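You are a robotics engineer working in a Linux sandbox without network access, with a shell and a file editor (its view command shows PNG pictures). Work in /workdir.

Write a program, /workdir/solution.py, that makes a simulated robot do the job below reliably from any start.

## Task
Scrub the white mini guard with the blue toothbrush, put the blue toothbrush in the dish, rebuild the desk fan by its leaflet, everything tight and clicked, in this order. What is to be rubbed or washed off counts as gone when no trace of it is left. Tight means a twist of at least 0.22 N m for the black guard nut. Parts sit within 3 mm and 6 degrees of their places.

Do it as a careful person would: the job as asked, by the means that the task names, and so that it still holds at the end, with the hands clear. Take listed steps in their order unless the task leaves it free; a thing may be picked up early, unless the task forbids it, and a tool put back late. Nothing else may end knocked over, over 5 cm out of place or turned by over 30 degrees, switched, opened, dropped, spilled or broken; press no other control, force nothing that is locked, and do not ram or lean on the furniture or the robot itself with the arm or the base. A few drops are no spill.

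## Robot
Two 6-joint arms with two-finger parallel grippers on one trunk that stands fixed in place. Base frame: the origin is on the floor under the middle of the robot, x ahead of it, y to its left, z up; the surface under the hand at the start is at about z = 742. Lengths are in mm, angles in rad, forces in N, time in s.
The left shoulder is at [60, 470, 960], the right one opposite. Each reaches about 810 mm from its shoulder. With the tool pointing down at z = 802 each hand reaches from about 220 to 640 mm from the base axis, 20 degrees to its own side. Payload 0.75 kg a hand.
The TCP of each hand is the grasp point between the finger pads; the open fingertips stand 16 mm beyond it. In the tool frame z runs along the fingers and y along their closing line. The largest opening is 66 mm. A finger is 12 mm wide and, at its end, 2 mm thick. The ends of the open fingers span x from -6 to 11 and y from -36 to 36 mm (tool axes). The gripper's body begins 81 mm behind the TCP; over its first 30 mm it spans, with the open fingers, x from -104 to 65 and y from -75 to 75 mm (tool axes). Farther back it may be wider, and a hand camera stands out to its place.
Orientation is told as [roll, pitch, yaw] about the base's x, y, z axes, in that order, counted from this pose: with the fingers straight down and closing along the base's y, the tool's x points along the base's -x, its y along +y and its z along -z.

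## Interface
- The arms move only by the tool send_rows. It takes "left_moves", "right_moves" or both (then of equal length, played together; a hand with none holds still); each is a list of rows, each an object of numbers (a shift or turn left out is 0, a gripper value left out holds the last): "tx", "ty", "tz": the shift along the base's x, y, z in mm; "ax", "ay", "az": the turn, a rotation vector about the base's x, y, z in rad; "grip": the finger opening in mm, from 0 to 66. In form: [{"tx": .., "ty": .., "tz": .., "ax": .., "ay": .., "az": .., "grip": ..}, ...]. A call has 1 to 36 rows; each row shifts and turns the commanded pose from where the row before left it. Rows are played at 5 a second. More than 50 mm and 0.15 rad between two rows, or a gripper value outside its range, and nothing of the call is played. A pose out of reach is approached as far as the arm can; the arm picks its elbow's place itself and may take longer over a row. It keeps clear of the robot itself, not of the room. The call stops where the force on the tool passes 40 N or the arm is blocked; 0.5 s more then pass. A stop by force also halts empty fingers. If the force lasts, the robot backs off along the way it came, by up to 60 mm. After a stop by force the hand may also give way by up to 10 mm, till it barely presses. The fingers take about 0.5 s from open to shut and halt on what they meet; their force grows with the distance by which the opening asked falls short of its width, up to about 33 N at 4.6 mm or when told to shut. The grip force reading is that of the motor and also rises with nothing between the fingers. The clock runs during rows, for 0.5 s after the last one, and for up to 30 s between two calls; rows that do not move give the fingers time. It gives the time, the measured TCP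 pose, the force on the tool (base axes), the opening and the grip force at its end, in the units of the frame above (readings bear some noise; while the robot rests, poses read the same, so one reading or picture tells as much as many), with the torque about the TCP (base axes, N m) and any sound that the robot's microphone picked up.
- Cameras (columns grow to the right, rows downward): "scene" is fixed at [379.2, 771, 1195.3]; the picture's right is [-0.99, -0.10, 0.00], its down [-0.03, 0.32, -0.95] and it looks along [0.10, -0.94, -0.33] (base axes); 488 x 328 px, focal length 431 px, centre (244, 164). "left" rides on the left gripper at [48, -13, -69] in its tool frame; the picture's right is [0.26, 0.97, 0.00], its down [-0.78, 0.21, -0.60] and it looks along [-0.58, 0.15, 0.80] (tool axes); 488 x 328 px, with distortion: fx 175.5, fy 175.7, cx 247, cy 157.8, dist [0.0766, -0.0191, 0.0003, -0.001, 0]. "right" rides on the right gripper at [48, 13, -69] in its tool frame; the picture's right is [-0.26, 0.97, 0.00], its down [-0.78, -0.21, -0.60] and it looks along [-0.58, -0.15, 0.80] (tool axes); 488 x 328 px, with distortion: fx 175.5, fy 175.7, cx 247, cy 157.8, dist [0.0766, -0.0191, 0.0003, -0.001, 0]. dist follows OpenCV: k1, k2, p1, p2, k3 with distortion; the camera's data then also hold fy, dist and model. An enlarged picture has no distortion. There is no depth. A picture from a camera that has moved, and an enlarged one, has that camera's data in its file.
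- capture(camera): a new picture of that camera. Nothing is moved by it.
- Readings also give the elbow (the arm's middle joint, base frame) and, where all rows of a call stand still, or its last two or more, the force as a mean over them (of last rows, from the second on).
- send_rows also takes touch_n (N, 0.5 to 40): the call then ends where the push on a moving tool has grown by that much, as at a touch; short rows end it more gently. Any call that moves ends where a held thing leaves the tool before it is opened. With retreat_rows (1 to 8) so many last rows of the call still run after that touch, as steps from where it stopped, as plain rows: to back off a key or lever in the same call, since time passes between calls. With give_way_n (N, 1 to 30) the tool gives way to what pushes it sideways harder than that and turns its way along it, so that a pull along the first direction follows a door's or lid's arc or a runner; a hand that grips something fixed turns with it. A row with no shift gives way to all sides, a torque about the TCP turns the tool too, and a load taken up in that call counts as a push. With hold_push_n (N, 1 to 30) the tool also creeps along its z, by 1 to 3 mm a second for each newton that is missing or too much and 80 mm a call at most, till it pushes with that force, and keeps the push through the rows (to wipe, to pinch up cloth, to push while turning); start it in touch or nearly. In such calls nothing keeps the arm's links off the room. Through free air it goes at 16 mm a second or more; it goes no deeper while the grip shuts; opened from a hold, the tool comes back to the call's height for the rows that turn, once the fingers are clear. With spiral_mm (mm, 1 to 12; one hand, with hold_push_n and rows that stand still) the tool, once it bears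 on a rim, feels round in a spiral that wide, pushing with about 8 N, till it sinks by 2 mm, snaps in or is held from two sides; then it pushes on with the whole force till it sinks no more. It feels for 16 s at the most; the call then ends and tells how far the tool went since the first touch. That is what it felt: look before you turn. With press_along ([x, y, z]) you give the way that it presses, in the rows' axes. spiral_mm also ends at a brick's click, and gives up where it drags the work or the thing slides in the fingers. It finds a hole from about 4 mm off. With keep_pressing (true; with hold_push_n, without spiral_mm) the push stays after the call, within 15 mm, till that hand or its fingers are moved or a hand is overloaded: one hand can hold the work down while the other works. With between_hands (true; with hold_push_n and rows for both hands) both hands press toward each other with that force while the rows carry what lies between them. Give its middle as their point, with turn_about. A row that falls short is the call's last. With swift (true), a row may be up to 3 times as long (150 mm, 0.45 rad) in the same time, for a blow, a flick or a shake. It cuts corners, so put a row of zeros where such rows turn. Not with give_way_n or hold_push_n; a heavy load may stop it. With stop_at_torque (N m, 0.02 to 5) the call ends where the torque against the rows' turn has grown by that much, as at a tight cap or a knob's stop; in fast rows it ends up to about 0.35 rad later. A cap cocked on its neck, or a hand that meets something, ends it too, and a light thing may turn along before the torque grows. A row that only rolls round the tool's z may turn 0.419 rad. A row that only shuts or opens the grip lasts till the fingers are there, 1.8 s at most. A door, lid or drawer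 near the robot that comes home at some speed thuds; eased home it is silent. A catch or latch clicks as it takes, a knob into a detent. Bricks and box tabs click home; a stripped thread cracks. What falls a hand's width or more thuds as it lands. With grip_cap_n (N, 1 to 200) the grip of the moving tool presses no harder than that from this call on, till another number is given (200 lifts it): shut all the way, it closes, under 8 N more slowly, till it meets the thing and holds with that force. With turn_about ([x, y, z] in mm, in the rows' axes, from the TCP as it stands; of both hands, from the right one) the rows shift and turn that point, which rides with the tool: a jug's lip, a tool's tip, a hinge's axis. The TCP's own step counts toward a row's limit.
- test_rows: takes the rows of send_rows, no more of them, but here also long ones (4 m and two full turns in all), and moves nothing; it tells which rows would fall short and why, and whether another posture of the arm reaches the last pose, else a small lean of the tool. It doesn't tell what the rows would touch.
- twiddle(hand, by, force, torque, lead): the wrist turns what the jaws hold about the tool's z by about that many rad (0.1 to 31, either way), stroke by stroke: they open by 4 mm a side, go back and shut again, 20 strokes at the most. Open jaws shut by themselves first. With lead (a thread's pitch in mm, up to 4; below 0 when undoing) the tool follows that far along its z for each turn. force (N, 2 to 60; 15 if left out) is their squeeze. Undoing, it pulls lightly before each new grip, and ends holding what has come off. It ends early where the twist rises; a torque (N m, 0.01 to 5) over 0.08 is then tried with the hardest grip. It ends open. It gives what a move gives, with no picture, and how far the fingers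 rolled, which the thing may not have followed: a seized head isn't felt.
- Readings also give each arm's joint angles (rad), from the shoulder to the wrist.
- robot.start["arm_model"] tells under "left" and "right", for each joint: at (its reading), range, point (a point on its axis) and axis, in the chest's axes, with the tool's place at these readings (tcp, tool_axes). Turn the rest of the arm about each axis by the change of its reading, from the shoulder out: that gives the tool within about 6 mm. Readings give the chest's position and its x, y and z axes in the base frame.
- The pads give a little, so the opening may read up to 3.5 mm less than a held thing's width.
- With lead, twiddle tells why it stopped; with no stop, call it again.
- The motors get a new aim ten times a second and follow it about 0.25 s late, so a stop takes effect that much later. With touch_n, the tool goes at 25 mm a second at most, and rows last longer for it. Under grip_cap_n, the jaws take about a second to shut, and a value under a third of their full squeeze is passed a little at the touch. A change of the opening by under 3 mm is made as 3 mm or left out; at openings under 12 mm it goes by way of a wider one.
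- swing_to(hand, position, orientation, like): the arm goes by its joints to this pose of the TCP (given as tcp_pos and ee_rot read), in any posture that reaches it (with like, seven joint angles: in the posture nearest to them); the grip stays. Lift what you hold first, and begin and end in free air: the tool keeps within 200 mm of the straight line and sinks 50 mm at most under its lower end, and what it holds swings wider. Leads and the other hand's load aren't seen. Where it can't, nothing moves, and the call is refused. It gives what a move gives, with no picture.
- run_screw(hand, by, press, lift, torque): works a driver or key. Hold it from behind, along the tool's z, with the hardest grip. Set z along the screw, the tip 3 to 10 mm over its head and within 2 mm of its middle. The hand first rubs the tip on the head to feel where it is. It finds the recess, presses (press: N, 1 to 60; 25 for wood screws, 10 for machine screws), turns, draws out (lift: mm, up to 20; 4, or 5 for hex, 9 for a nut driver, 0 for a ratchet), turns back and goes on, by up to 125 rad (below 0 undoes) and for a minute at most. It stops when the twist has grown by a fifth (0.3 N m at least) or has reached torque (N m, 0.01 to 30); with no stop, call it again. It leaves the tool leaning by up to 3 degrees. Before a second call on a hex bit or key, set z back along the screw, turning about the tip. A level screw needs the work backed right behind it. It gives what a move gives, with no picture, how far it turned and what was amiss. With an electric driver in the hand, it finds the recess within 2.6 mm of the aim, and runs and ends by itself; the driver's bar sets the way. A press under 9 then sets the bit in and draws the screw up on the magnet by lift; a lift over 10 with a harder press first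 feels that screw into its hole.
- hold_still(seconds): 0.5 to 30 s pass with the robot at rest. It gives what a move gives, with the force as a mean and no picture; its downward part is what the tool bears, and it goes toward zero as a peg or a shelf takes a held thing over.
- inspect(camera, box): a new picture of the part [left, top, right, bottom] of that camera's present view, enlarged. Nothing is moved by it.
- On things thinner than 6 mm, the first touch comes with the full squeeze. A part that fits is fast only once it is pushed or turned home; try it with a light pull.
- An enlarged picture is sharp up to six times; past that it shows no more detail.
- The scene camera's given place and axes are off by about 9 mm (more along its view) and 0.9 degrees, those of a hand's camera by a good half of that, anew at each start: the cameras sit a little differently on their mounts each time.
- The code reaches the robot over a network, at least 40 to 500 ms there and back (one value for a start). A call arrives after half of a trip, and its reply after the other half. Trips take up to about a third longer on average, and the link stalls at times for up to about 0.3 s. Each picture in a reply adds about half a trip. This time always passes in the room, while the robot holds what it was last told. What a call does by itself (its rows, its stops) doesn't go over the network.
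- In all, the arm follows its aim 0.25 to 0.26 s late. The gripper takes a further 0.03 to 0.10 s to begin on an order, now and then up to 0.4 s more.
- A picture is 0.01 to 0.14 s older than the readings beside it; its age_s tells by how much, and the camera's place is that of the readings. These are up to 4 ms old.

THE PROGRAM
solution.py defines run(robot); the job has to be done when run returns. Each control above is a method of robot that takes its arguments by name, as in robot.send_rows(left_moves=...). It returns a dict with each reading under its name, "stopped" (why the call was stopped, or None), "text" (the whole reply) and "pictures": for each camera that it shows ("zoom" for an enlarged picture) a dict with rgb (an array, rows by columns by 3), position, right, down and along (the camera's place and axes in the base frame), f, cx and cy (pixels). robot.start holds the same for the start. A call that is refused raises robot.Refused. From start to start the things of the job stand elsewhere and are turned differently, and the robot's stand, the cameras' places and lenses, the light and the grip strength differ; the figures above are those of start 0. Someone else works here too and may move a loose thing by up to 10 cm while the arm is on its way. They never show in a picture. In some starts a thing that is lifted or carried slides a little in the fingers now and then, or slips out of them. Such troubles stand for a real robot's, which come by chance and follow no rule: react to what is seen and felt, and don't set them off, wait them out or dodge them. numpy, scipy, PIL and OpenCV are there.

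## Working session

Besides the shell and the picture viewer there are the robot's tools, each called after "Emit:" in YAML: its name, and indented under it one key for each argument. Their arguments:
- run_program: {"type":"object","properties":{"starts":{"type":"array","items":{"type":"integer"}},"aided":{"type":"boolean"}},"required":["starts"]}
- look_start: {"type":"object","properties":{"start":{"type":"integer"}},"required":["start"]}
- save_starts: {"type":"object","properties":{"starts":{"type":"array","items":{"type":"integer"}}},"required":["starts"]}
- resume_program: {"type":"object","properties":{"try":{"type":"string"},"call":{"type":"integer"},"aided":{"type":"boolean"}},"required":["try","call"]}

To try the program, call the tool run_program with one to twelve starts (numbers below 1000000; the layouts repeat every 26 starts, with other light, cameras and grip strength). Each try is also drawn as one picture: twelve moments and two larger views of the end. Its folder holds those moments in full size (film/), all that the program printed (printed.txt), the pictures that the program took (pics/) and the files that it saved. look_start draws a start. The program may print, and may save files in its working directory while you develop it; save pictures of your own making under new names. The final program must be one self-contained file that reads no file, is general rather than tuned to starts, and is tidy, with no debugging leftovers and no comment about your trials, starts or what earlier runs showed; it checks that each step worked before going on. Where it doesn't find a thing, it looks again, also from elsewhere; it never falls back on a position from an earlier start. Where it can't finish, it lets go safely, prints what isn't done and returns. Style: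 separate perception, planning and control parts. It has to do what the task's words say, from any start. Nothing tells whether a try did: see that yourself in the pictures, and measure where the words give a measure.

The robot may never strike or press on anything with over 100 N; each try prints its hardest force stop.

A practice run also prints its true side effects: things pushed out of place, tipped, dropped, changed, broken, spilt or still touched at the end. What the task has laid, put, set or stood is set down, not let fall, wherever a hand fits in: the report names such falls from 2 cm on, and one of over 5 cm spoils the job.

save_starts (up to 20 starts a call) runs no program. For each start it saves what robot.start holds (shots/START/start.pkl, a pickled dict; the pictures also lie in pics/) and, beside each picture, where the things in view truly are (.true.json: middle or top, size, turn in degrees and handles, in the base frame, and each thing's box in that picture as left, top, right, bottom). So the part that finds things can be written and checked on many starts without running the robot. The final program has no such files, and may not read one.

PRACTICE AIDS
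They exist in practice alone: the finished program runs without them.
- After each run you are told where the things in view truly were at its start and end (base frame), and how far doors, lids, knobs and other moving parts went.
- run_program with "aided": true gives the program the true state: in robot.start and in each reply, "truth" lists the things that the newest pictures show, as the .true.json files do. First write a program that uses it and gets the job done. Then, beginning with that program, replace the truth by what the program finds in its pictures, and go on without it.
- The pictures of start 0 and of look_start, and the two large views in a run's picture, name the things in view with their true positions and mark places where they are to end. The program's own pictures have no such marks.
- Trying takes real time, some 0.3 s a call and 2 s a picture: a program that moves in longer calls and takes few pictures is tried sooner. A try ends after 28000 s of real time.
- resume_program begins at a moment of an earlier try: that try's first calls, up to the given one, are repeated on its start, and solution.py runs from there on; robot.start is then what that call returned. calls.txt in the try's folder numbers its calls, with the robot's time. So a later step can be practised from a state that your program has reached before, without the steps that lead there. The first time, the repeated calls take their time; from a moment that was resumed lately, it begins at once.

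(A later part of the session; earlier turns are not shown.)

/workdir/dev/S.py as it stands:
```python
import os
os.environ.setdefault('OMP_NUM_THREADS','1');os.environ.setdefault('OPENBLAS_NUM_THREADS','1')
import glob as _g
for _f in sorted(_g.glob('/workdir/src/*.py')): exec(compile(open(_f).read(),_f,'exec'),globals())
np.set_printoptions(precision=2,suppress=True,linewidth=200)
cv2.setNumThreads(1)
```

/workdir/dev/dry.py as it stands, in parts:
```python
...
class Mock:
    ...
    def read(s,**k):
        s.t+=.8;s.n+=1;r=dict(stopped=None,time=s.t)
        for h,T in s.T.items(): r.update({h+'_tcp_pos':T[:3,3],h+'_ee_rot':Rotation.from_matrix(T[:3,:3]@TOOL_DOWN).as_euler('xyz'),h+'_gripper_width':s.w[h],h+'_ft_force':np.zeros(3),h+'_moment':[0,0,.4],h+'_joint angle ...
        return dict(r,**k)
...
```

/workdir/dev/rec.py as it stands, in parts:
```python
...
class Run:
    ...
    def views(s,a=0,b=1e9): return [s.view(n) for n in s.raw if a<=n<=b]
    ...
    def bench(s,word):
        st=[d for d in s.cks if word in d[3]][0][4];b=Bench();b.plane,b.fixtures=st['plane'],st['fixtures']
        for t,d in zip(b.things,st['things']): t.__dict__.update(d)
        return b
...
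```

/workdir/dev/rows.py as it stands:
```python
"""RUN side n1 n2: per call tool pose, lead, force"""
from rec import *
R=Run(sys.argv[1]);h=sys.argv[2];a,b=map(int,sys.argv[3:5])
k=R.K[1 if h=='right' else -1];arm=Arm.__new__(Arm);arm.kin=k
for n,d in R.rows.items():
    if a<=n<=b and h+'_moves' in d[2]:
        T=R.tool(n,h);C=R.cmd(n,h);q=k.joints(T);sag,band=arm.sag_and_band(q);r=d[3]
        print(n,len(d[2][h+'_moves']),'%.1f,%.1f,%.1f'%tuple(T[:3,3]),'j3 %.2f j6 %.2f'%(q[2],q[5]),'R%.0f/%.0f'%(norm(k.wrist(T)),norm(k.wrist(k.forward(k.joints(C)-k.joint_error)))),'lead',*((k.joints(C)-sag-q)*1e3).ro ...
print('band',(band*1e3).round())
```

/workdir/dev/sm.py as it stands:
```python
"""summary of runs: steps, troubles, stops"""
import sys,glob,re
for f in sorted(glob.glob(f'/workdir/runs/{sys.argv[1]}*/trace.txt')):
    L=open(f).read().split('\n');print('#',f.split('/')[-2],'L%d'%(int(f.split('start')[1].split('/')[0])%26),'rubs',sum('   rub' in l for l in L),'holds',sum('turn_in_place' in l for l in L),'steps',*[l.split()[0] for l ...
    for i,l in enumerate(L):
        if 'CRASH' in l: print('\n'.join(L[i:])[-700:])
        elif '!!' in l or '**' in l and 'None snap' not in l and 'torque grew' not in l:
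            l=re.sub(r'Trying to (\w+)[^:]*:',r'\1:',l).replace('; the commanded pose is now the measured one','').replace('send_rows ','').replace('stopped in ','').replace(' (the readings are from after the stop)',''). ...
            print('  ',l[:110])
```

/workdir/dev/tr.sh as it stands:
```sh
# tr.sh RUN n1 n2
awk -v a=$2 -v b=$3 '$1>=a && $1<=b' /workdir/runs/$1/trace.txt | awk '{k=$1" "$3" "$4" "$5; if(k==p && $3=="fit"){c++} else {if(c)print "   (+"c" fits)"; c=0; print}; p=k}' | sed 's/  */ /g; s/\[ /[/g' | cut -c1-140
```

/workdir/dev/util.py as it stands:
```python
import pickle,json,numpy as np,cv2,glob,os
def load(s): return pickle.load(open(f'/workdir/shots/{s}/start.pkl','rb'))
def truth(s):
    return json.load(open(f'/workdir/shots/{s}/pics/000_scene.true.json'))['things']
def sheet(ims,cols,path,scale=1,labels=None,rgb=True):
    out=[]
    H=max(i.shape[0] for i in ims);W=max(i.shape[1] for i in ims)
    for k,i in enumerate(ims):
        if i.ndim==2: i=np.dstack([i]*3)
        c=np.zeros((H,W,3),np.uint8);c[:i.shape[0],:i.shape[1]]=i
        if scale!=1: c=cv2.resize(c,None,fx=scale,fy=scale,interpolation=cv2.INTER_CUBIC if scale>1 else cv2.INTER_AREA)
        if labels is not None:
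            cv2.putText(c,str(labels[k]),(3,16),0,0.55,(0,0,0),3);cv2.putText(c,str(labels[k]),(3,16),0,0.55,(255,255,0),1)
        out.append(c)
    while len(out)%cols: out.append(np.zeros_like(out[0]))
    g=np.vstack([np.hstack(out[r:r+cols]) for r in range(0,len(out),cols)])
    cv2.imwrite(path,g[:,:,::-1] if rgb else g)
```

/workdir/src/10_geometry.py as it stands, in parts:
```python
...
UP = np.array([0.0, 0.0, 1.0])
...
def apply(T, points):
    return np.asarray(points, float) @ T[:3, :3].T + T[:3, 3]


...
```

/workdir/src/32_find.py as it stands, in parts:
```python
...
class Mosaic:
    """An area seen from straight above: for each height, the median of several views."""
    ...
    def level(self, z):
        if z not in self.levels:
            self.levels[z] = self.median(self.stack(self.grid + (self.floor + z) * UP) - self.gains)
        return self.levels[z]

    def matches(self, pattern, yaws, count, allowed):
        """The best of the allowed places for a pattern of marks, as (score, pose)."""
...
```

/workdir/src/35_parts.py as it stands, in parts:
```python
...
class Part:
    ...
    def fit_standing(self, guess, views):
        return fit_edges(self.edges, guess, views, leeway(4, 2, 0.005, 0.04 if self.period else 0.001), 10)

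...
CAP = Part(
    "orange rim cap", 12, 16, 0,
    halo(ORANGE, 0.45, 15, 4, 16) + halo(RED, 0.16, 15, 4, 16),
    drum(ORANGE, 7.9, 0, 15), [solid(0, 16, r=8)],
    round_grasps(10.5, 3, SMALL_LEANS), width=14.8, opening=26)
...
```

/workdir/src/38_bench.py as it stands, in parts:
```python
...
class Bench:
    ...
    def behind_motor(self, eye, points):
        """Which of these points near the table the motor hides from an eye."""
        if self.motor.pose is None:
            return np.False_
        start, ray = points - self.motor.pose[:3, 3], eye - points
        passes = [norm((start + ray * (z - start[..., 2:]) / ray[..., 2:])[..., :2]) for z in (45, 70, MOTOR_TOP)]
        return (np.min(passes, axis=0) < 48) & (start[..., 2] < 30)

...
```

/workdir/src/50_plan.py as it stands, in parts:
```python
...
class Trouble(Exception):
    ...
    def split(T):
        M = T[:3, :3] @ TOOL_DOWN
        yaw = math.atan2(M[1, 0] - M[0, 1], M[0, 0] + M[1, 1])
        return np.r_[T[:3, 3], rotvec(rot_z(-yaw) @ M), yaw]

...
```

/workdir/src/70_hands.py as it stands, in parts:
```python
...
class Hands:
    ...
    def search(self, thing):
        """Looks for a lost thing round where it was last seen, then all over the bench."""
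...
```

Emit:
run_program:
  starts: [104,105,106,107,108,109,111,121]

```text
start 104: the program ran to its end; ended at 1354 s after 785 calls; force stops 0; side effects: none; picture: runs/056_start104/film.png
truly, at the start (base frame, mm): blue toothbrush middle [476.0, -334.0, 759.0], turned -175.0 degrees; white mini guard middle [397.0, 80.0, 769.0], turned -89.0 degrees; dish top [325.0, -221.0, 746.0], turned -90.0 degrees; teal front guard middle [675.0, -211.0, 765.0], turned -180.0 degrees; black guard nut middle [682.0, 174.0, 749.0], turned -88.0 degrees; yellow impeller middle [648.0, 54.0, 762.0], turned 84.0 degrees; orange rim cap middle [534.0, -99.0, 750.0], turned -162.0 degrees; orange rim cap middle [442.0, -86.0, 750.0], turned -86.0 degrees; dish middle [325.0, -221.0, 748.0], turned -90.0 degrees; stator middle [460.0, 651.0, 763.0], turned -90.0 degrees; brush rest middle [447.0, -336.0, 752.0], turned -85.0 degrees; blue bearing cover middle [380.0, 454.0, 754.0], turned 90.0 degrees; rear motor frame middle [490.0, 466.0, 796.0], turned -90.0 degrees; brass thumb nut middle [315.0, 406.0, 749.0], turned 90.0 degrees
truly, at the end (base frame, mm): blue toothbrush middle [331.0, -220.0, 752.0], turned 86.0 degrees; white mini guard middle [445.0, -196.0, 864.0], turned 91.0 degrees; dish top [325.0, -221.0, 746.0], turned -90.0 degrees; teal front guard middle [445.0, -196.0, 898.0], turned -89.0 degrees; black guard nut middle [445.0, -196.0, 846.0], turned 158.0 degrees; yellow impeller middle [449.0, -198.0, 877.0], turned 13.0 degrees; orange rim cap middle [332.0, -197.0, 887.0], turned -160.0 degrees; orange rim cap middle [558.0, -194.0, 887.0], turned -132.0 degrees; black capacitor middle [377.0, 368.0, 757.0], turned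 -90.0 degrees; brass thumb nut middle [315.0, 354.0, 749.0], turned 90.0 degrees; white thermal fuse middle [368.0, 306.0, 754.0], turned -90.0 degrees; brush rest middle [447.0, -336.0, 752.0], turned -85.0 degrees; brown plug middle [475.0, -579.0, 770.0], turned 90.0 degrees; brass thumb nut middle [315.0, 250.0, 749.0], turned 90.0 degrees; brown lead middle [493.0, -486.0, 751.0]; front motor shield middle [450.0, 281.0, 756.0], turned -90.0 degrees

start 105: the program ran to its end; ended at 1617 s after 1001 calls; force stops 0; side effects: none; picture: runs/056_start105/film.png
truly, at the start (base frame, mm): blue toothbrush middle [470.0, -243.0, 759.0], turned -178.0 degrees; white mini guard middle [409.0, 166.0, 769.0], turned -88.0 degrees; dish top [325.0, -121.0, 746.0], turned -90.0 degrees; teal front guard middle [675.0, -111.0, 765.0], turned -180.0 degrees; black guard nut middle [619.0, 303.0, 749.0], turned -3.0 degrees; yellow impeller middle [641.0, 184.0, 762.0], turned 90.0 degrees; stator middle [460.0, 751.0, 763.0], turned -90.0 degrees; brown plug middle [475.0, -479.0, 770.0], turned 90.0 degrees; brown plug middle [511.0, -479.0, 770.0], turned 90.0 degrees; blue bearing cover middle [380.0, 554.0, 754.0], turned 90.0 degrees; blue plug middle [547.0, -479.0, 770.0], turned 90.0 degrees; brass thumb nut middle [315.0, 506.0, 749.0], turned 90.0 degrees; rear motor frame middle [490.0, 566.0, 796.0], turned -90.0 degrees; black capacitor middle [377.0, 468.0, 757.0], turned -90.0 degrees; brass thumb nut middle [315.0, 454.0, 749.0], turned 90.0 degrees; brown lead middle [493.0, -386.0, 751.0]
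truly, at the end (base frame, mm): blue toothbrush middle [327.0, -118.0, 752.0], turned 89.0 degrees; white mini guard middle [445.0, -95.0, 864.0], turned -90.0 degrees; dish top [325.0, -121.0, 746.0], turned -90.0 degrees; teal front guard middle [445.0, -95.0, 898.0], turned 90.0 degrees; black guard nut middle [445.0, -96.0, 846.0], turned -95.0 degrees; yellow impeller middle [449.0, -95.0, 877.0], turned 61.0 degrees; orange rim cap middle [332.0, -95.0, 887.0], turned -17.0 degrees; orange rim cap middle [558.0, -95.0, 887.0], turned -53.0 degrees; brass thumb nut middle [315.0, 454.0, 749.0], turned 90.0 degrees; brass thumb nut middle [315.0, 402.0, 749.0], turned 90.0 degrees; brass thumb nut middle [315.0, 506.0, 749.0], turned 90.0 degrees; black capacitor middle [377.0, 468.0, 757.0], turned -90.0 degrees; white thermal fuse middle [368.0, 406.0, 754.0], turned -90.0 degrees; brass thumb nut middle [315.0, 350.0, 749.0], turned 90.0 degrees; yellow shaft cap middle [368.0, 351.0, 753.0], turned 90.0 degrees; blue bearing cover middle [380.0, 554.0, 754.0], turned 90.0 degrees

start 106: the program ran to its end; ended at 2000 s after 1169 calls; force stops 0; side effects: none; picture: runs/056_start106/film.png
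truly, at the start (base frame, mm): blue toothbrush middle [479.0, -236.0, 759.0], turned -180.0 degrees; white mini guard middle [441.0, 175.0, 769.0], turned -84.0 degrees; dish top [325.0, -121.0, 746.0], turned -90.0 degrees; teal front guard middle [670.0, -91.0, 765.0], turned -179.0 degrees; black guard nut middle [650.0, 290.0, 749.0], turned -80.0 degrees; yellow impeller middle [692.0, 153.0, 762.0], turned -89.0 degrees; orange rim cap middle [394.0, 3.0, 750.0], turned 143.0 degrees; orange rim cap middle [511.0, -188.0, 750.0], turned 8.0 degrees; brown plug middle [475.0, -479.0, 770.0], turned 90.0 degrees; brown plug middle [511.0, -479.0, 770.0], turned 90.0 degrees; brass thumb nut middle [315.0, 350.0, 749.0], turned 90.0 degrees; yellow shaft cap middle [368.0, 351.0, 753.0], turned 90.0 degrees; blue plug middle [547.0, -479.0, 770.0], turned 90.0 degrees; brass thumb nut middle [315.0, 402.0, 749.0], turned 90.0 degrees; white thermal fuse middle [368.0, 406.0, 754.0], turned -90.0 degrees; blue plug middle [583.0, -479.0, 770.0], turned 90.0 degrees
truly, at the end (base frame, mm): blue toothbrush middle [330.0, -119.0, 752.0], turned 86.0 degrees; white mini guard middle [445.0, -96.0, 864.0], turned 91.0 degrees; dish top [325.0, -121.0, 746.0], turned -90.0 degrees; teal front guard middle [445.0, -96.0, 898.0], turned 90.0 degrees; black guard nut middle [445.0, -96.0, 846.0], turned 172.0 degrees; yellow impeller middle [441.0, -97.0, 877.0], turned -119.0 degrees; orange rim cap middle [394.0, 3.0, 750.0], turned 143.0 degrees; brass thumb nut middle [315.0, 350.0, 749.0], turned 90.0 degrees; yellow shaft cap middle [368.0, 351.0, 753.0], turned 90.0 degrees; brass thumb nut middle [315.0, 402.0, 749.0], turned 90.0 degrees; white thermal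 fuse middle [368.0, 406.0, 754.0], turned -90.0 degrees; front motor shield middle [450.0, 381.0, 756.0], turned -90.0 degrees; black capacitor middle [377.0, 468.0, 757.0], turned -90.0 degrees; rotor middle [565.0, 371.0, 820.0], turned 90.0 degrees; blue bearing cover middle [380.0, 554.0, 754.0], turned 90.0 degrees; brown plug middle [475.0, -479.0, 770.0], turned 90.0 degrees

start 107: the program ran to its end; ended at 1611 s after 847 calls; force stops 0; side effects: none; picture: runs/056_start107/film.png
truly, at the start (base frame, mm): blue toothbrush middle [512.0, -199.0, 759.0], turned -180.0 degrees; white mini guard middle [416.0, 224.0, 769.0], turned -7.0 degrees; dish top [325.0, -71.0, 746.0], turned -90.0 degrees; teal front guard middle [675.0, -61.0, 765.0], turned -180.0 degrees; black guard nut middle [604.0, 319.0, 749.0], turned 92.0 degrees; yellow impeller middle [687.0, 193.0, 762.0], turned 110.0 degrees; orange rim cap middle [490.0, 57.0, 750.0], turned 98.0 degrees; orange rim cap middle [438.0, -129.0, 750.0], turned 83.0 degrees; dish middle [325.0, -71.0, 748.0], turned -90.0 degrees; brass thumb nut middle [315.0, 400.0, 749.0], turned 90.0 degrees; yellow shaft cap middle [368.0, 401.0, 753.0], turned 90.0 degrees; brush rest middle [483.0, -199.0, 752.0], turned -90.0 degrees; brass thumb nut middle [315.0, 452.0, 749.0], turned 90.0 degrees; white thermal fuse middle [368.0, 456.0, 754.0], turned -90.0 degrees; front motor shield middle [450.0, 431.0, 756.0], turned -90.0 degrees
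truly, at the end (base frame, mm): blue toothbrush middle [336.0, -70.0, 752.0], turned 84.0 degrees; white mini guard middle [444.0, -45.0, 864.0], turned -90.0 degrees; dish top [325.0, -71.0, 746.0], turned -90.0 degrees; teal front guard middle [444.0, -46.0, 898.0], turned -91.0 degrees; black guard nut middle [445.0, -46.0, 846.0], turned 80.0 degrees; yellow impeller middle [449.0, -44.0, 877.0], turned 80.0 degrees; orange rim cap middle [331.0, -45.0, 887.0], turned 127.0 degrees; orange rim cap middle [557.0, -46.0, 887.0], turned -1.0 degrees; white thermal fuse middle [368.0, 456.0, 754.0], turned -90.0 degrees; brass thumb nut middle [315.0, 400.0, 749.0], turned 90.0 degrees; yellow shaft cap middle [368.0, 401.0, 753.0], turned 90.0 degrees; black capacitor middle [377.0, 518.0, 757.0], turned -90.0 degrees; front motor shield middle [450.0, 431.0, 756.0], turned -90.0 degrees; brown plug middle [511.0, -429.0, 770.0], turned 90.0 degrees; rotor middle [565.0, 421.0, 820.0], turned 90.0 degrees; blue plug middle [547.0, -429.0, 770.0], turned 90.0 degrees

start 108: the program ran to its end; ended at 1391 s after 867 calls; force stops 0; side effects: none; picture: runs/056_start108/film.png
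truly, at the start (base frame, mm): blue toothbrush middle [527.0, -200.0, 759.0], turned 179.0 degrees; white mini guard middle [430.0, 225.0, 769.0], turned -91.0 degrees; dish top [325.0, -71.0, 746.0], turned -90.0 degrees; teal front guard middle [662.0, -58.0, 765.0], turned 179.0 degrees; black guard nut middle [607.0, 334.0, 749.0], turned -54.0 degrees; yellow impeller middle [658.0, 193.0, 762.0], turned 97.0 degrees; orange rim cap middle [455.0, 91.0, 750.0], turned -166.0 degrees; orange rim cap middle [675.0, 315.0, 750.0], turned -115.0 degrees; dish middle [325.0, -71.0, 748.0], turned -90.0 degrees; yellow shaft cap middle [368.0, 401.0, 753.0], turned 90.0 degrees; brass thumb nut middle [315.0, 400.0, 749.0], turned 90.0 degrees; front motor shield middle [450.0, 431.0, 756.0], turned -90.0 degrees; white thermal fuse middle [368.0, 456.0, 754.0], turned -90.0 degrees; brass thumb nut middle [315.0, 452.0, 749.0], turned 90.0 degrees; rotor middle [565.0, 421.0, 820.0], turned 90.0 degrees; brush rest middle [498.0, -199.0, 752.0], turned -91.0 degrees
truly, at the end (base frame, mm): blue toothbrush middle [328.0, -68.0, 752.0], turned 88.0 degrees; white mini guard middle [445.0, -45.0, 864.0], turned -90.0 degrees; dish top [325.0, -71.0, 746.0], turned -90.0 degrees; teal front guard middle [444.0, -45.0, 898.0], turned -90.0 degrees; black guard nut middle [445.0, -46.0, 846.0], turned -86.0 degrees; yellow impeller middle [449.0, -44.0, 877.0], turned 66.0 degrees; orange rim cap middle [332.0, -46.0, 887.0], turned -82.0 degrees; orange rim cap middle [558.0, -45.0, 887.0], turned 76.0 degrees; brass thumb nut middle [315.0, 400.0, 749.0], turned 90.0 degrees; yellow shaft cap middle [368.0, 401.0, 753.0], turned 90.0 degrees; front motor shield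 middle [450.0, 431.0, 756.0], turned -90.0 degrees; brown plug middle [475.0, -429.0, 770.0], turned 90.0 degrees; brown plug middle [511.0, -429.0, 770.0], turned 90.0 degrees; rotor middle [565.0, 421.0, 820.0], turned 90.0 degrees; brown lead middle [493.0, -336.0, 751.0]; blue plug middle [547.0, -429.0, 770.0], turned 90.0 degrees

start 109: the program ran to its end; ended at 1424 s after 965 calls; force stops 0; side effects: none; picture: runs/056_start109/film.png
truly, at the start (base frame, mm): blue toothbrush middle [487.0, -345.0, 759.0], turned -178.0 degrees; white mini guard middle [431.0, 85.0, 769.0], turned -101.0 degrees; dish top [325.0, -221.0, 746.0], turned -90.0 degrees; teal front guard middle [675.0, -211.0, 765.0], turned -180.0 degrees; black guard nut middle [527.0, -152.0, 749.0], turned -168.0 degrees; yellow impeller middle [681.0, 78.0, 762.0], turned 106.0 degrees; orange rim cap middle [433.0, -102.0, 750.0], turned 38.0 degrees; orange rim cap middle [497.0, -85.0, 750.0], turned 21.0 degrees; yellow shaft cap middle [368.0, 251.0, 753.0], turned 90.0 degrees; brass thumb nut middle [315.0, 250.0, 749.0], turned 90.0 degrees; dish middle [325.0, -221.0, 748.0], turned -90.0 degrees; front motor shield middle [450.0, 281.0, 756.0], turned -90.0 degrees; white thermal fuse middle [368.0, 306.0, 754.0], turned -90.0 degrees; brass thumb nut middle [315.0, 302.0, 749.0], turned 90.0 degrees; rotor middle [565.0, 271.0, 820.0], turned 90.0 degrees; brush rest middle [458.0, -346.0, 752.0], turned -88.0 degrees
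truly, at the end (base frame, mm): blue toothbrush middle [330.0, -218.0, 752.0], turned 88.0 degrees; white mini guard middle [446.0, -195.0, 864.0], turned 91.0 degrees; dish top [325.0, -221.0, 746.0], turned -90.0 degrees; teal front guard middle [446.0, -196.0, 898.0], turned -89.0 degrees; black guard nut middle [445.0, -196.0, 846.0], turned -174.0 degrees; yellow impeller middle [449.0, -196.0, 877.0], turned 39.0 degrees; orange rim cap middle [559.0, -194.0, 887.0], turned -57.0 degrees; orange rim cap middle [333.0, -197.0, 887.0], turned -97.0 degrees; blue bearing cover middle [380.0, 454.0, 754.0], turned 90.0 degrees; rear motor frame middle [490.0, 466.0, 796.0], turned -90.0 degrees; brush rest middle [458.0, -346.0, 752.0], turned -88.0 degrees; yellow shaft cap middle [368.0, 251.0, 753.0], turned 90.0 degrees; front motor shield middle [450.0, 281.0, 756.0], turned -90.0 degrees; dish middle [325.0, -221.0, 748.0], turned -90.0 degrees; stator middle [460.0, 651.0, 763.0], turned -90.0 degrees; rotor middle [565.0, 271.0, 820.0], turned 90.0 degrees

start 111: the program ran to its end; ended at 1101 s after 534 calls; force stops 6, the hardest at 48 N; side effects: none; picture: runs/056_start111/film.png
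truly, at the start (base frame, mm): blue toothbrush middle [520.0, -301.0, 759.0], turned -178.0 degrees; white mini guard middle [458.0, 44.0, 769.0], turned -91.0 degrees; dish top [375.0, -221.0, 746.0], turned -90.0 degrees; teal front guard middle [725.0, -211.0, 765.0], turned -180.0 degrees; black guard nut middle [545.0, 204.0, 749.0], turned 179.0 degrees; yellow impeller middle [703.0, 92.0, 762.0], turned -23.0 degrees; orange rim cap middle [561.0, -107.0, 750.0], turned 168.0 degrees; orange rim cap middle [592.0, -152.0, 750.0], turned -163.0 degrees; brass thumb nut middle [365.0, 250.0, 749.0], turned 90.0 degrees; yellow shaft cap middle [418.0, 251.0, 753.0], turned 90.0 degrees; dish middle [375.0, -221.0, 748.0], turned -90.0 degrees; brass thumb nut middle [365.0, 302.0, 749.0], turned 90.0 degrees; white thermal fuse middle [418.0, 306.0, 754.0], turned -90.0 degrees; front motor shield middle [500.0, 281.0, 756.0], turned -90.0 degrees; brass thumb nut middle [365.0, 354.0, 749.0], turned 90.0 degrees; black capacitor middle [427.0, 368.0, 757.0], turned -90.0 degrees
truly, at the end (base frame, mm): white mini guard middle [391.0, 98.0, 769.0], turned 71.0 degrees; dish top [375.0, -221.0, 746.0], turned -90.0 degrees; teal front guard middle [725.0, -211.0, 765.0], turned -180.0 degrees; black guard nut middle [545.0, 204.0, 749.0], turned 179.0 degrees; yellow impeller middle [703.0, 92.0, 762.0], turned -23.0 degrees; orange rim cap middle [561.0, -107.0, 750.0], turned 168.0 degrees; orange rim cap middle [592.0, -152.0, 750.0], turned -163.0 degrees; dish middle [375.0, -221.0, 748.0], turned -90.0 degrees; brass thumb nut middle [365.0, 406.0, 749.0], turned 90.0 degrees; brass thumb nut middle [365.0, 354.0, 749.0], turned 90.0 degrees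; black capacitor middle [427.0, 368.0, 757.0], turned -90.0 degrees; brass thumb nut middle [365.0, 302.0, 749.0], turned 90.0 degrees; white thermal fuse middle [418.0, 306.0, 754.0], turned -90.0 degrees; brass thumb nut middle [365.0, 250.0, 749.0], turned 90.0 degrees; yellow shaft cap middle [418.0, 251.0, 753.0], turned 90.0 degrees; white lead middle [687.0, -486.0, 751.0]

start 121: the program ran to its end; ended at 1765 s after 1202 calls; force stops 0; side effects: none; picture: runs/056_start121/film.png
truly, at the start (base frame, mm): blue toothbrush middle [536.0, -195.0, 759.0], turned 180.0 degrees; white mini guard middle [402.0, 223.0, 769.0], turned 101.0 degrees; dish top [325.0, -71.0, 746.0], turned -90.0 degrees; teal front guard middle [675.0, -61.0, 765.0], turned -180.0 degrees; black guard nut middle [585.0, 303.0, 749.0], turned 90.0 degrees; yellow impeller middle [687.0, 193.0, 762.0], turned 110.0 degrees; orange rim cap middle [473.0, 62.0, 750.0], turned -20.0 degrees; orange rim cap middle [405.0, 56.0, 750.0], turned -76.0 degrees; dish middle [325.0, -71.0, 748.0], turned -90.0 degrees; rotor middle [565.0, 421.0, 820.0], turned 90.0 degrees; front motor shield middle [450.0, 431.0, 756.0], turned -90.0 degrees; yellow shaft cap middle [368.0, 401.0, 753.0], turned 90.0 degrees; white thermal fuse middle [368.0, 456.0, 754.0], turned -90.0 degrees; drilled block middle [565.0, 421.0, 764.0], turned 90.0 degrees; brass thumb nut middle [315.0, 400.0, 749.0], turned 90.0 degrees; brass thumb nut middle [315.0, 452.0, 749.0], turned 90.0 degrees
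truly, at the end (base frame, mm): blue toothbrush middle [335.0, -68.0, 752.0], turned 85.0 degrees; white mini guard middle [446.0, -45.0, 864.0], turned 90.0 degrees; dish top [325.0, -71.0, 746.0], turned -90.0 degrees; teal front guard middle [504.0, 59.0, 838.0], turned -58.0 degrees; black guard nut middle [445.0, -46.0, 846.0], turned 7.0 degrees; yellow impeller middle [449.0, -44.0, 877.0], turned 77.0 degrees; orange rim cap middle [538.0, 22.0, 750.0], turned -18.0 degrees; orange rim cap middle [486.0, 300.0, 750.0], turned -56.0 degrees; brass thumb nut middle [315.0, 452.0, 749.0], turned 90.0 degrees; brass thumb nut middle [315.0, 400.0, 749.0], turned 90.0 degrees; white thermal fuse middle [368.0, 456.0, 754.0], turned -90.0 degrees; brass thumb nut middle [315.0, 504.0, 749.0], turned 90.0 degrees; yellow shaft cap middle [368.0, 401.0, 753.0], turned 90.0 degrees; black capacitor middle [377.0, 518.0, 757.0], turned -90.0 degrees; brass thumb nut middle [315.0, 556.0, 749.0], turned 90.0 degrees; front motor shield middle [450.0, 431.0, 756.0], turned -90.0 degrees
```

```bash
cd /workdir && python3 dev/sm.py 056
```

```text
# 056_start104 L0 rubs 9 holds 4 steps 0 76 290 317 391 434 596 676 710 748 783
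   785 1354 !! The job is done.
# 056_start105 L1 rubs 9 holds 4 steps 0 76 395 423 489 526 667 749 842 877 999
   769 1305 ** row 9 (right hand): held thing left tool
   769 1305 !! mount: right hand was stopped: row 9 (right hand): held thing left tool.
   893 1469 ** row 5 (right hand): held thing left tool
   893 1469 !! click: right hand was stopped: row 5 (right hand): held thing left tool.
   935 1528 ** row 10 (right hand): held thing left tool thud
   935 1528 !! click: right hand was stopped: row 10 (right hand): held thing left tool.
   1001 1617 !! The job is done.
# 056_start106 L2 rubs 9 holds 4 steps 0 76 664 692 733 773 914 971 1014 1054
   1061 1840 !! click: orange rim cap is not where it was.
   1166 1988 !! click: no hand can bring orange rim cap to its place.
   1167 1992 !! click: no hand can bring orange rim cap to its place.
   1168 1996 !! click: no hand can bring orange rim cap to its place.
   1169 2000 !! click: no hand can bring orange rim cap to its place.
   1169 2000 !! click: no hand can bring orange rim cap to its place.
   1169 2000 !! click: no hand can bring orange rim cap to its place.
# 056_start107 L3 rubs 9 holds 4 steps 0 76 392 420 490 532 676 736 777 813 845
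   238 474 !! scrub: white mini guard is not where it was.
   847 1611 !! The job is done.
# 056_start108 L4 rubs 9 holds 4 steps 0 76 326 353 369 406 579 635 707 823 865
   509 893 ** row 1 (right hand): held thing left tool
   509 893 !! tighten: right hand was stopped: row 1 (right hand): held thing left tool.
   510 895 ** row 6 (right hand): held thing left tool
   510 895 !! tighten: right hand was stopped: row 6 (right hand): held thing left tool.
   800 1305 !! click: right hand was stopped: it fell short.
   801 1307 !! click: right hand was stopped: it fell short.
   821 1328 !! click: right hand was stopped: it fell short.
   822 1330 !! click: right hand was stopped: it fell short.
   867 1391 !! The job is done.
# 056_start109 L5 rubs 9 holds 4 steps 0 76 359 387 483 574 731 806 843 880 963
   496 795 ** row 9 (right hand): held thing left tool
   496 795 !! mount: right hand was stopped: row 9 (right hand): held thing left tool.
   579 905 !! tighten: black guard nut is not where it was.
   886 1325 !! click: orange rim cap is not where it was.
   965 1424 !! The job is done.
# 056_start111 L7 rubs 10 holds 4 steps 0 76 371 466
   399 848 !! put: blue toothbrush is not where it was.
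   474 1012 ** row 1 (right hand): force on tool passed its limit at 47 N
   474 1012 !! clear: right hand was stopped: row 1 (right hand): force on tool passed its limit at 47 N.
   481 1024 ** row 1 (right hand): force on tool passed its limit at 42 N
   481 1024 !! clear: right hand was stopped: row 1 (right hand): force on tool passed its limit at 42 N.
   489 1037 ** row 1 (right hand): force on tool passed its limit at 40 N
   489 1037 !! clear: right hand was stopped: row 1 (right hand): force on tool passed its limit at 40 N.
   496 1049 ** row 1 (right hand): force on tool passed its limit at 48 N
   496 1049 !! clear: right hand was stopped: row 1 (right hand): force on tool passed its limit at 48 N.
   514 1074 ** row 1 (right hand): force on tool passed its limit at 40 N
   514 1074 !! clear: right hand was stopped: row 1 (right hand): force on tool passed its limit at 40 N.
   534 1101 ** row 7 (right hand): force on tool passed its limit at 46 N
   534 1101 !! clear: right hand was stopped: row 7 (right hand): force on tool passed its limit at 46 N.
# 056_start121 L17 rubs 9 holds 4 steps 0 76 393 420 500 550 703 757
   458 756 !! clear: orange rim cap is not where it was.
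   809 1273 !! mount: teal front guard does not sit in fingers as it should.
   812 1279 ** row 13 (left hand): held thing left tool
   812 1279 !! mount: left hand was stopped: row 13 (left hand): held thing left tool.
   914 1384 !! mount: teal front guard can't be found.
   1010 1513 !! mount: teal front guard can't be found.
   1106 1639 !! mount: teal front guard can't be found.
   1202 1764 !! mount: teal front guard can't be found.
```

```bash
cd /workdir/dev; bash tr.sh 056_start111 371 482 | grep -v "fits\|best_match\|fit_tumb" | cut -c1-120; python3 rows.py 056_start111 right 466 476 | cut -c1-120
```

```text
371 794 dust 333333333344333333432333333233333233333333233333333322333233
371 794 ===== put the toothbrush in the dish cpu 23
376 804 fit dish stow_brush 0.95/0.9 at [378.2 -216.8 744.6] d -0.6 0.1 0.1 /0 -0 3
376 804 set_down
382 813 fit blue check_grasp 0.63/0.6 at [355.1 -223.7 946.9] d -3.4 -1.3 -4.4 /-48 66 4
390 831 relax release [382.9 -296.3 769. ] [-0.3, -0.6, 4.8] 0.02
399 848 fit blue measure 0.23/0.2 at [386.1 -222.8 739.5] d 7.9 -6.0 0.9 /1 24 7
399 848 !! Trying to put the toothbrush in the dish: the blue toothbrush is not where it was.
399 848 recover
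400 852 search
427 924 examined blue toothbrush 0.88 [393.9 -214.5 740.5] yaw -1.71 roll -0.04 tilt 0.06
427 924 pick blue toothbrush right cost 13 lean 0.04 [393.9 -214.5 740.5] -> [378.2 -216.8 738.6]
431 933 fit blue pick 0.94/0.9 at [392.8 -213.7 740.5] d -1.1 0.8 -0.0 /-0 0 16
433 936 fit blue take 1.00/1.0 at [392.7 -213.4 740.5] d -0.1 0.3 -0.0 /-0 0 1
437 942 settle 3 0.4 0.6 0.3 /4 -4 7
438 943 took 11.0
443 951 fit dish stow_brush 0.94/0.9 at [378.1 -216.6 744.6] d -0.1 0.2 -0.0 /0 -0 -0
443 951 set_down
449 960 fit blue check_grasp 0.80/0.8 at [368.8 -230.2 963.9] d -3.4 1.6 1.6 /-18 47 40
457 978 relax release [379.3 -294. 770. ] [-5.7, -1.7, 7.4] 0.06
466 994 fit blue measure 0.79/0.8 at [379.7 -214.8 737.8] d 1.6 1.8 -0.7 /2 2 -23
466 994 ===== clear the small parts from round the motor cpu 57
466 994 pick orange rim cap right cost 20 lean 0.15 [594.8 -145.8 747.9] -> [364. -51.7 745.6]
472 1008 fit orange pick 1.00/1.0 at [596.2 -145.2 747.6] d 1.4 0.6 -0.3 /1 2 0
474 1012 ** send_rows stopped in row 1 (right hand): the force on the tool passed its limit at 47 N (the readings are fr
474 1012 !! Trying to clear the small parts from round the motor: the right hand was stopped: stopped in row 1 (right ha
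474 1012 recover
475 1014 pick orange rim cap right cost 20 lean 0.15 [596.2 -145.2 747.6] -> [364. -51.7 745.6]
479 1019 fit orange pick 1.00/1.0 at [596.1 -145.2 747.4] d -0.2 0.0 -0.2 /0 2 0
481 1024 ** send_rows stopped in row 1 (right hand): the force on the tool passed its limit at 42 N (the readings are fr
481 1024 !! Trying to clear the small parts from round the motor: the right hand was stopped: stopped in row 1 (right ha
481 1024 recover
482 1026 pick orange rim cap right cost 21 lean 0.15 [596.1 -145.2 747.4] -> [364. -51.7 745.6]
467 2 382.3,-266.2,907.4 j3 2.00 j6 -1.23 R375/376 lead 1 0 1 0 -1 3 F 2 0 0 M 0.02 w 27.7  
468 2 381.5,-266.7,929.0 j3 1.96 j6 -1.21 R384/386 lead -1 -12 -4 0 -4 6 F 0 1 -2 M -0.03 w 27.7  
469 22 572.1,-157.2,932.2 j3 0.57 j6 -3.01 R595/597 lead -2 28 -27 2 8 -3 F -4 -2 -1 M -0.01 w 27.7  
470 5 584.1,-150.7,829.0 j3 0.69 j6 -3.00 R587/587 lead -1 16 15 -1 -10 2 F 1 1 0 M -0.04 w 27.7  
473 5 586.9,-147.6,800.4 j3 0.65 j6 -3.01 R590/592 lead -3 45 -18 -5 -25 7 F -29 -16 20 M 0.15 w 27.7  
474 1 585.8,-147.4,800.1 j3 0.64 j6 -3.02 R591/592 lead -6 65 -10 -12 -45 17 F -4 -2 6 M 0.04 w 27.7  the force on the t
475 7 585.0,-148.7,850.4 j3 0.64 j6 -3.01 R591/589 lead 0 -9 28 4 -6 -6 F 2 0 -1 M 0.02 w 27.7  
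476 2 585.2,-148.7,851.7 j3 0.64 j6 -3.01 R591/589 lead 0 -8 31 4 -8 -5 F 2 1 -2 M 0.02 w 27.7  
band [ 2. 20.  8.  3.  4.  2.]
```

```bash
cd /workdir/dev && bash tr.sh 056_start106 76 735 | grep -E "pick|grasp \[|dust [0-9a-f?]{20}|examined|search|cap|orange" | grep -v "fit [wb]" | cut -c1-120 | head -50;  bash tr.sh 056_start106 1054 1167 | grep -v "fits" | cut -c1-120
```

```text
76 92 fit orange best_match 0.43/1.0 at [434.2 180.4 739.1] d 1.7 -4.6 -2.9 /1 1 -0
76 92 pick white mini guard left cost 0 lean 0.43 [436.9 178.2 741.1] -> [410. 130. 741.2]
106 145 dust dbadcbbccebcdccbdeafebfdcccbefc9ccddbcbdaacccbcbbfbcdbbcecdd
106 145 pick blue toothbrush right cost 5 lean 0.03 [478. -232.6 743.3] -> [322.4 -119.3 736.5]
125 183 grasp [0.2 -0.2 -4.8] 0.03 spots [20. 60. 100. 140. 180. 220. 260. 300. 340.]
141 215 pick blue toothbrush right cost 3 lean 0.08 [643. -258.8 733. ] -> [322.4 -119.3 736.5]
166 247 grasp [0.2 0.4 -5.4] 0.03 spots [20. 60. 100. 140. 180. 220. 260. 300. 340.]
182 278 pick blue toothbrush right cost 3 lean 0.08 [643. -258.8 733. ] -> [322.4 -119.3 736.5]
202 305 grasp [0.9 0.3 -4.7] 0.03 spots [20. 60. 100. 140. 180. 220. 260. 300. 340.]
217 336 pick blue toothbrush right cost 3 lean 0.08 [643. -258.8 733. ] -> [322.4 -119.3 736.5]
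237 362 grasp [-1.5 0.5 -2. ] 0.04 spots [20. 60. 100. 140. 180. 220. 260. 300. 340.]
237 362 pick white mini guard left cost -58 lean 0.50 [409.3 129.7 742. ] -> [409.3 129.7 742. ]
305 528 dust 32222232222333333333233337ddefdabeaccdccbbcbbcbacdbbcccbc9b2
309 532 grasp [-3.6 0.4 -4.1] 0.34 spots [170. 211. 252. 293. 334.]
326 566 pick blue toothbrush right cost 3 lean 0.08 [627. -258.8 733. ] -> [322.4 -119.3 736.5]
345 591 grasp [-1.7 0.4 -4.1] 0.03 spots [170. 211. 252. 293. 334.]
361 623 pick blue toothbrush right cost 3 lean 0.08 [627. -258.8 733. ] -> [322.4 -119.3 736.5]
381 650 grasp [0.8 -0.5 -3.2] 0.02 spots [170. 211. 252. 293. 334.]
381 650 pick white mini guard left cost -31 lean 0.43 [410.1 129.8 742.4] -> [410.1 129.8 742.4]
429 755 dust 223233332222322223223333233333334333334fbceecbcbcdecfeebdbb3
433 760 grasp [-1.5 -0.2 -4.7] 0.18 spots [254. 294. 334.]
449 792 pick blue toothbrush right cost 3 lean 0.08 [627. -258.8 733. ] -> [322.4 -119.3 736.5]
467 816 grasp [0.1 -0.2 -4.1] 0.03 spots [254. 294. 334.]
482 847 pick blue toothbrush right cost 3 lean 0.08 [627. -258.8 733. ] -> [322.4 -119.3 736.5]
503 874 grasp [-1.4 0.3 -3. ] 0.04 spots [254. 294. 334.]
503 874 pick white mini guard left cost -20 lean 0.65 [412.7 129.4 742.6] -> [412.7 129.4 742.6]
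546 977 dust 2233223333332222232323232233333333323334333223423334befcdab3
550 982 grasp [-0.8 0.1 -4.2] 0.14 spots [333.]
566 1014 pick blue toothbrush right cost 3 lean 0.08 [627. -258.8 733. ] -> [322.4 -119.3 736.5]
583 1037 grasp [0.8 -0.2 -4.3] 0.03 spots [333.]
599 1069 pick blue toothbrush right cost 3 lean 0.08 [627. -258.8 733. ] -> [322.4 -119.3 736.5]
621 1098 grasp [-1.5 0.1 -2.8] 0.03 spots [333.]
621 1098 pick white mini guard left cost -12 lean 0.64 [413.7 129.3 742.3] -> [413.7 129.3 742.3]
660 1177 dust 33333333333332333333322222232323333333333333333333233?????24
664 1181 dust 233233333223232233333233333333332332333333333233333233333232
692 1230 pick orange rim cap right cost 16 lean 0.15 [508.7 -184.5 744.4] -> [563. -226.8 742. ]
696 1236 fit orange pick 1.00/1.0 at [507.5 -184.9 744.1] d -1.2 -0.4 -0.2 /1 -0 -0
699 1239 fit orange take 0.75/1.0 at [507.4 -185. 744.1] d -0.1 -0.2 -0.1 /0 -0 0
708 1251 fit orange check_grasp 1.00/1.0 at [565.7 -225.1 763.1] d 3.2 1.8 -3.5 /22 -72 -2
733 1296 pick white mini guard left cost 0 lean 0.44 [419.4 121.5 742.6] -> [441.9 -92.3 834.6]
1054 1828 ===== click the near rim cap on cpu 52
1054 1828 pick orange rim cap left cost 9 lean 0.60 [434.2 180.4 739.1] -> [329.1 -94. 878.6]
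1061 1840 fit orange pick 0.00/1.0 at [434.2 180.4 739.1] d -0.0 -0.0 -0.0 /0 -0 -0
1061 1840 !! Trying to click the near rim cap on: the orange rim cap is not where it was.
1061 1840 recover
1062 1843 search
1083 1870 fit orange fit_tumbled 0.20/1.0 at [336.1 304.1 806.6] d 0.4 -0.3 0.0 /-19 -17 -0
1160 1968 fit orange fit_tumbled 0.50/0.9 at [560.6 -98.6 876.5] d -5.4 7.3 5.5 /-120 -96 1
1166 1988 fit orange fit_tumbled 0.74/1.0 at [361. 352.9 746. ] d -0.9 0.7 0.3 /47 60 -0
1166 1988 examined orange rim cap 0.74 [361. 352.9 746. ] yaw -0.01 roll -0.02 tilt 0.04
1166 1988 !! Trying to click the near rim cap on: no hand can bring the orange rim cap to its place.
1166 1988 recover
1167 1992 !! Trying to click the near rim cap on: no hand can bring the orange rim cap to its place.
1167 1992 recover
```

```bash
cd /workdir/dev && cat > /tmp/a.py <<'E'
import glob,re
for f in sorted(glob.glob('/workdir/runs/05[06]*/trace.txt')):
    L=open(f).read().split('\n');out=[];fresh=False
    for l in L:
        if ' pick blue' in l: fresh=True
        if '   grasp' in l:
            m=re.search(r'\[(.*?)\] (\S+)',l);v=m[1].split();out.append(('*' if fresh else '')+'%s,%s,%s'%(v[0],v[2],m[2][1:] if m[2][0]=='0' else m[2]));fresh=False
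    print(f.split('/')[-2][9:],*out[:9])
E
python3 - < /tmp/a.py
cat > /tmp/a.py <<'E'
from rec import *
R=Run('056_start106');b=R.bench('scrub');V=R.views(0,76);wide=[v for v in V if v.lens.dist is not None];nar=[v for v in V if v.lens.dist is None]
m=Mosaic(wide,*b.AREA,742,b.behind_motor)
for s,g in m.matches(CAP.pattern,[0],6,b.on_mat):
    clear=[v for v in nar if not b.behind_motor(v.eye,apply(g,16*UP))]
    print('%.2f'%s,g[:3,3],'%.2f'%CAP.fit_standing(g,clear).share,len(clear))
im=np.clip(np.exp(np.nan_to_num(m.level(15)))-10,0,255).astype(np.uint8)[::-1,::-1]
sheet([cv2.resize(im,None,fx=2.5,fy=2.5,interpolation=cv2.INTER_CUBIC)],1,'/workdir/v/a.png')
E
python3 - < /tmp/a.py
```

```text
79 *-0.4,-0.8,.05 -2.6,-2.9,.27 -2.5,-3.7,.38 *-0.3,0.6,.08 -1.3,-0.1,.32 *0.2,0.8,.03
81 *-2.,-0.8,.04
82 *0.9,0.3,-0.11 0.,-1.2,.13 -0.5,-2.5,.31 *2.3,-0.9,.09 2.4,-1.9,.20
85 *-1.6,-3.,.03 -3.2,-4.1,.17 *-1.4,-2.3,.02 -2.1,-2.9,.08 -2.5,-3.,.15
95 *0.7,-1.,.02 -1.7,-1.5,.25 -2.2,-1.8,.36
99 *2.5,4.5,-0.00 *1.5,1.1,.02 0.7,1.3,.26 1.1,1.6,.26 4.4,-1.7,.35 *1.6,0.5,.02 1.7,0.9,.01
104 *-0.2,-1.3,-0.00 -0.2,-1.7,.10 -1.,-2.2,.17 -1.1,-2.5,.23
105 *-0.7,-0.7,.02 -1.7,-2.5,.27 -2.,-2.3,.34 *-1.4,0.7,.08 -2.6,-0.,.29 *-1.1,-2.8,.09
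106 *0.2,-4.8,.03 *0.2,-5.4,.03 *0.9,-4.7,.03 *-1.5,-2.,.04 -3.6,-4.1,.34 *-1.7,-4.1,.03 *0.8,-3.2,.02 -1.5,-4.7,.18 *0.1,-4.1,.03
107 *0.1,-1.5,-0.06 -0.1,-2.2,.03 -0.3,-2.5,.09 -0.4,-2.6,.10 -1.1,-3.2,.22
108 *-0.4,2.4,-0.12 -0.2,1.3,-0.09 -0.6,1.4,.00 -1.,0.1,.14
109 *2.4,3.7,.01 1.2,2.,.41 *0.9,-3.8,.06 2.7,-6.,.07 *0.7,0.1,.02 0.8,0.1,.08
111 *1.1,-2.8,.00 0.7,-4.3,.19 *-1.4,-2.7,.02 -2.4,-3.9,.15 -2.8,-3.9,.23
121 *-0.1,1.2,.02 -0.5,-0.5,.31 *1.3,-2.2,.02 0.8,-2.4,.10 0.,-3.,.13
0.75 [432.5 185.  742. ] 0.43 28
0.73 [ 507.5 -187.5  742. ] 0.83 19
0.62 [675.  167.5 742. ] 0.53 28
0.58 [772.5 -77.5 742. ] 0.22 28
0.58 [ 772.5 -100.   742. ] 0.23 28
0.55 [390.  15. 742.] 0.86 25
```

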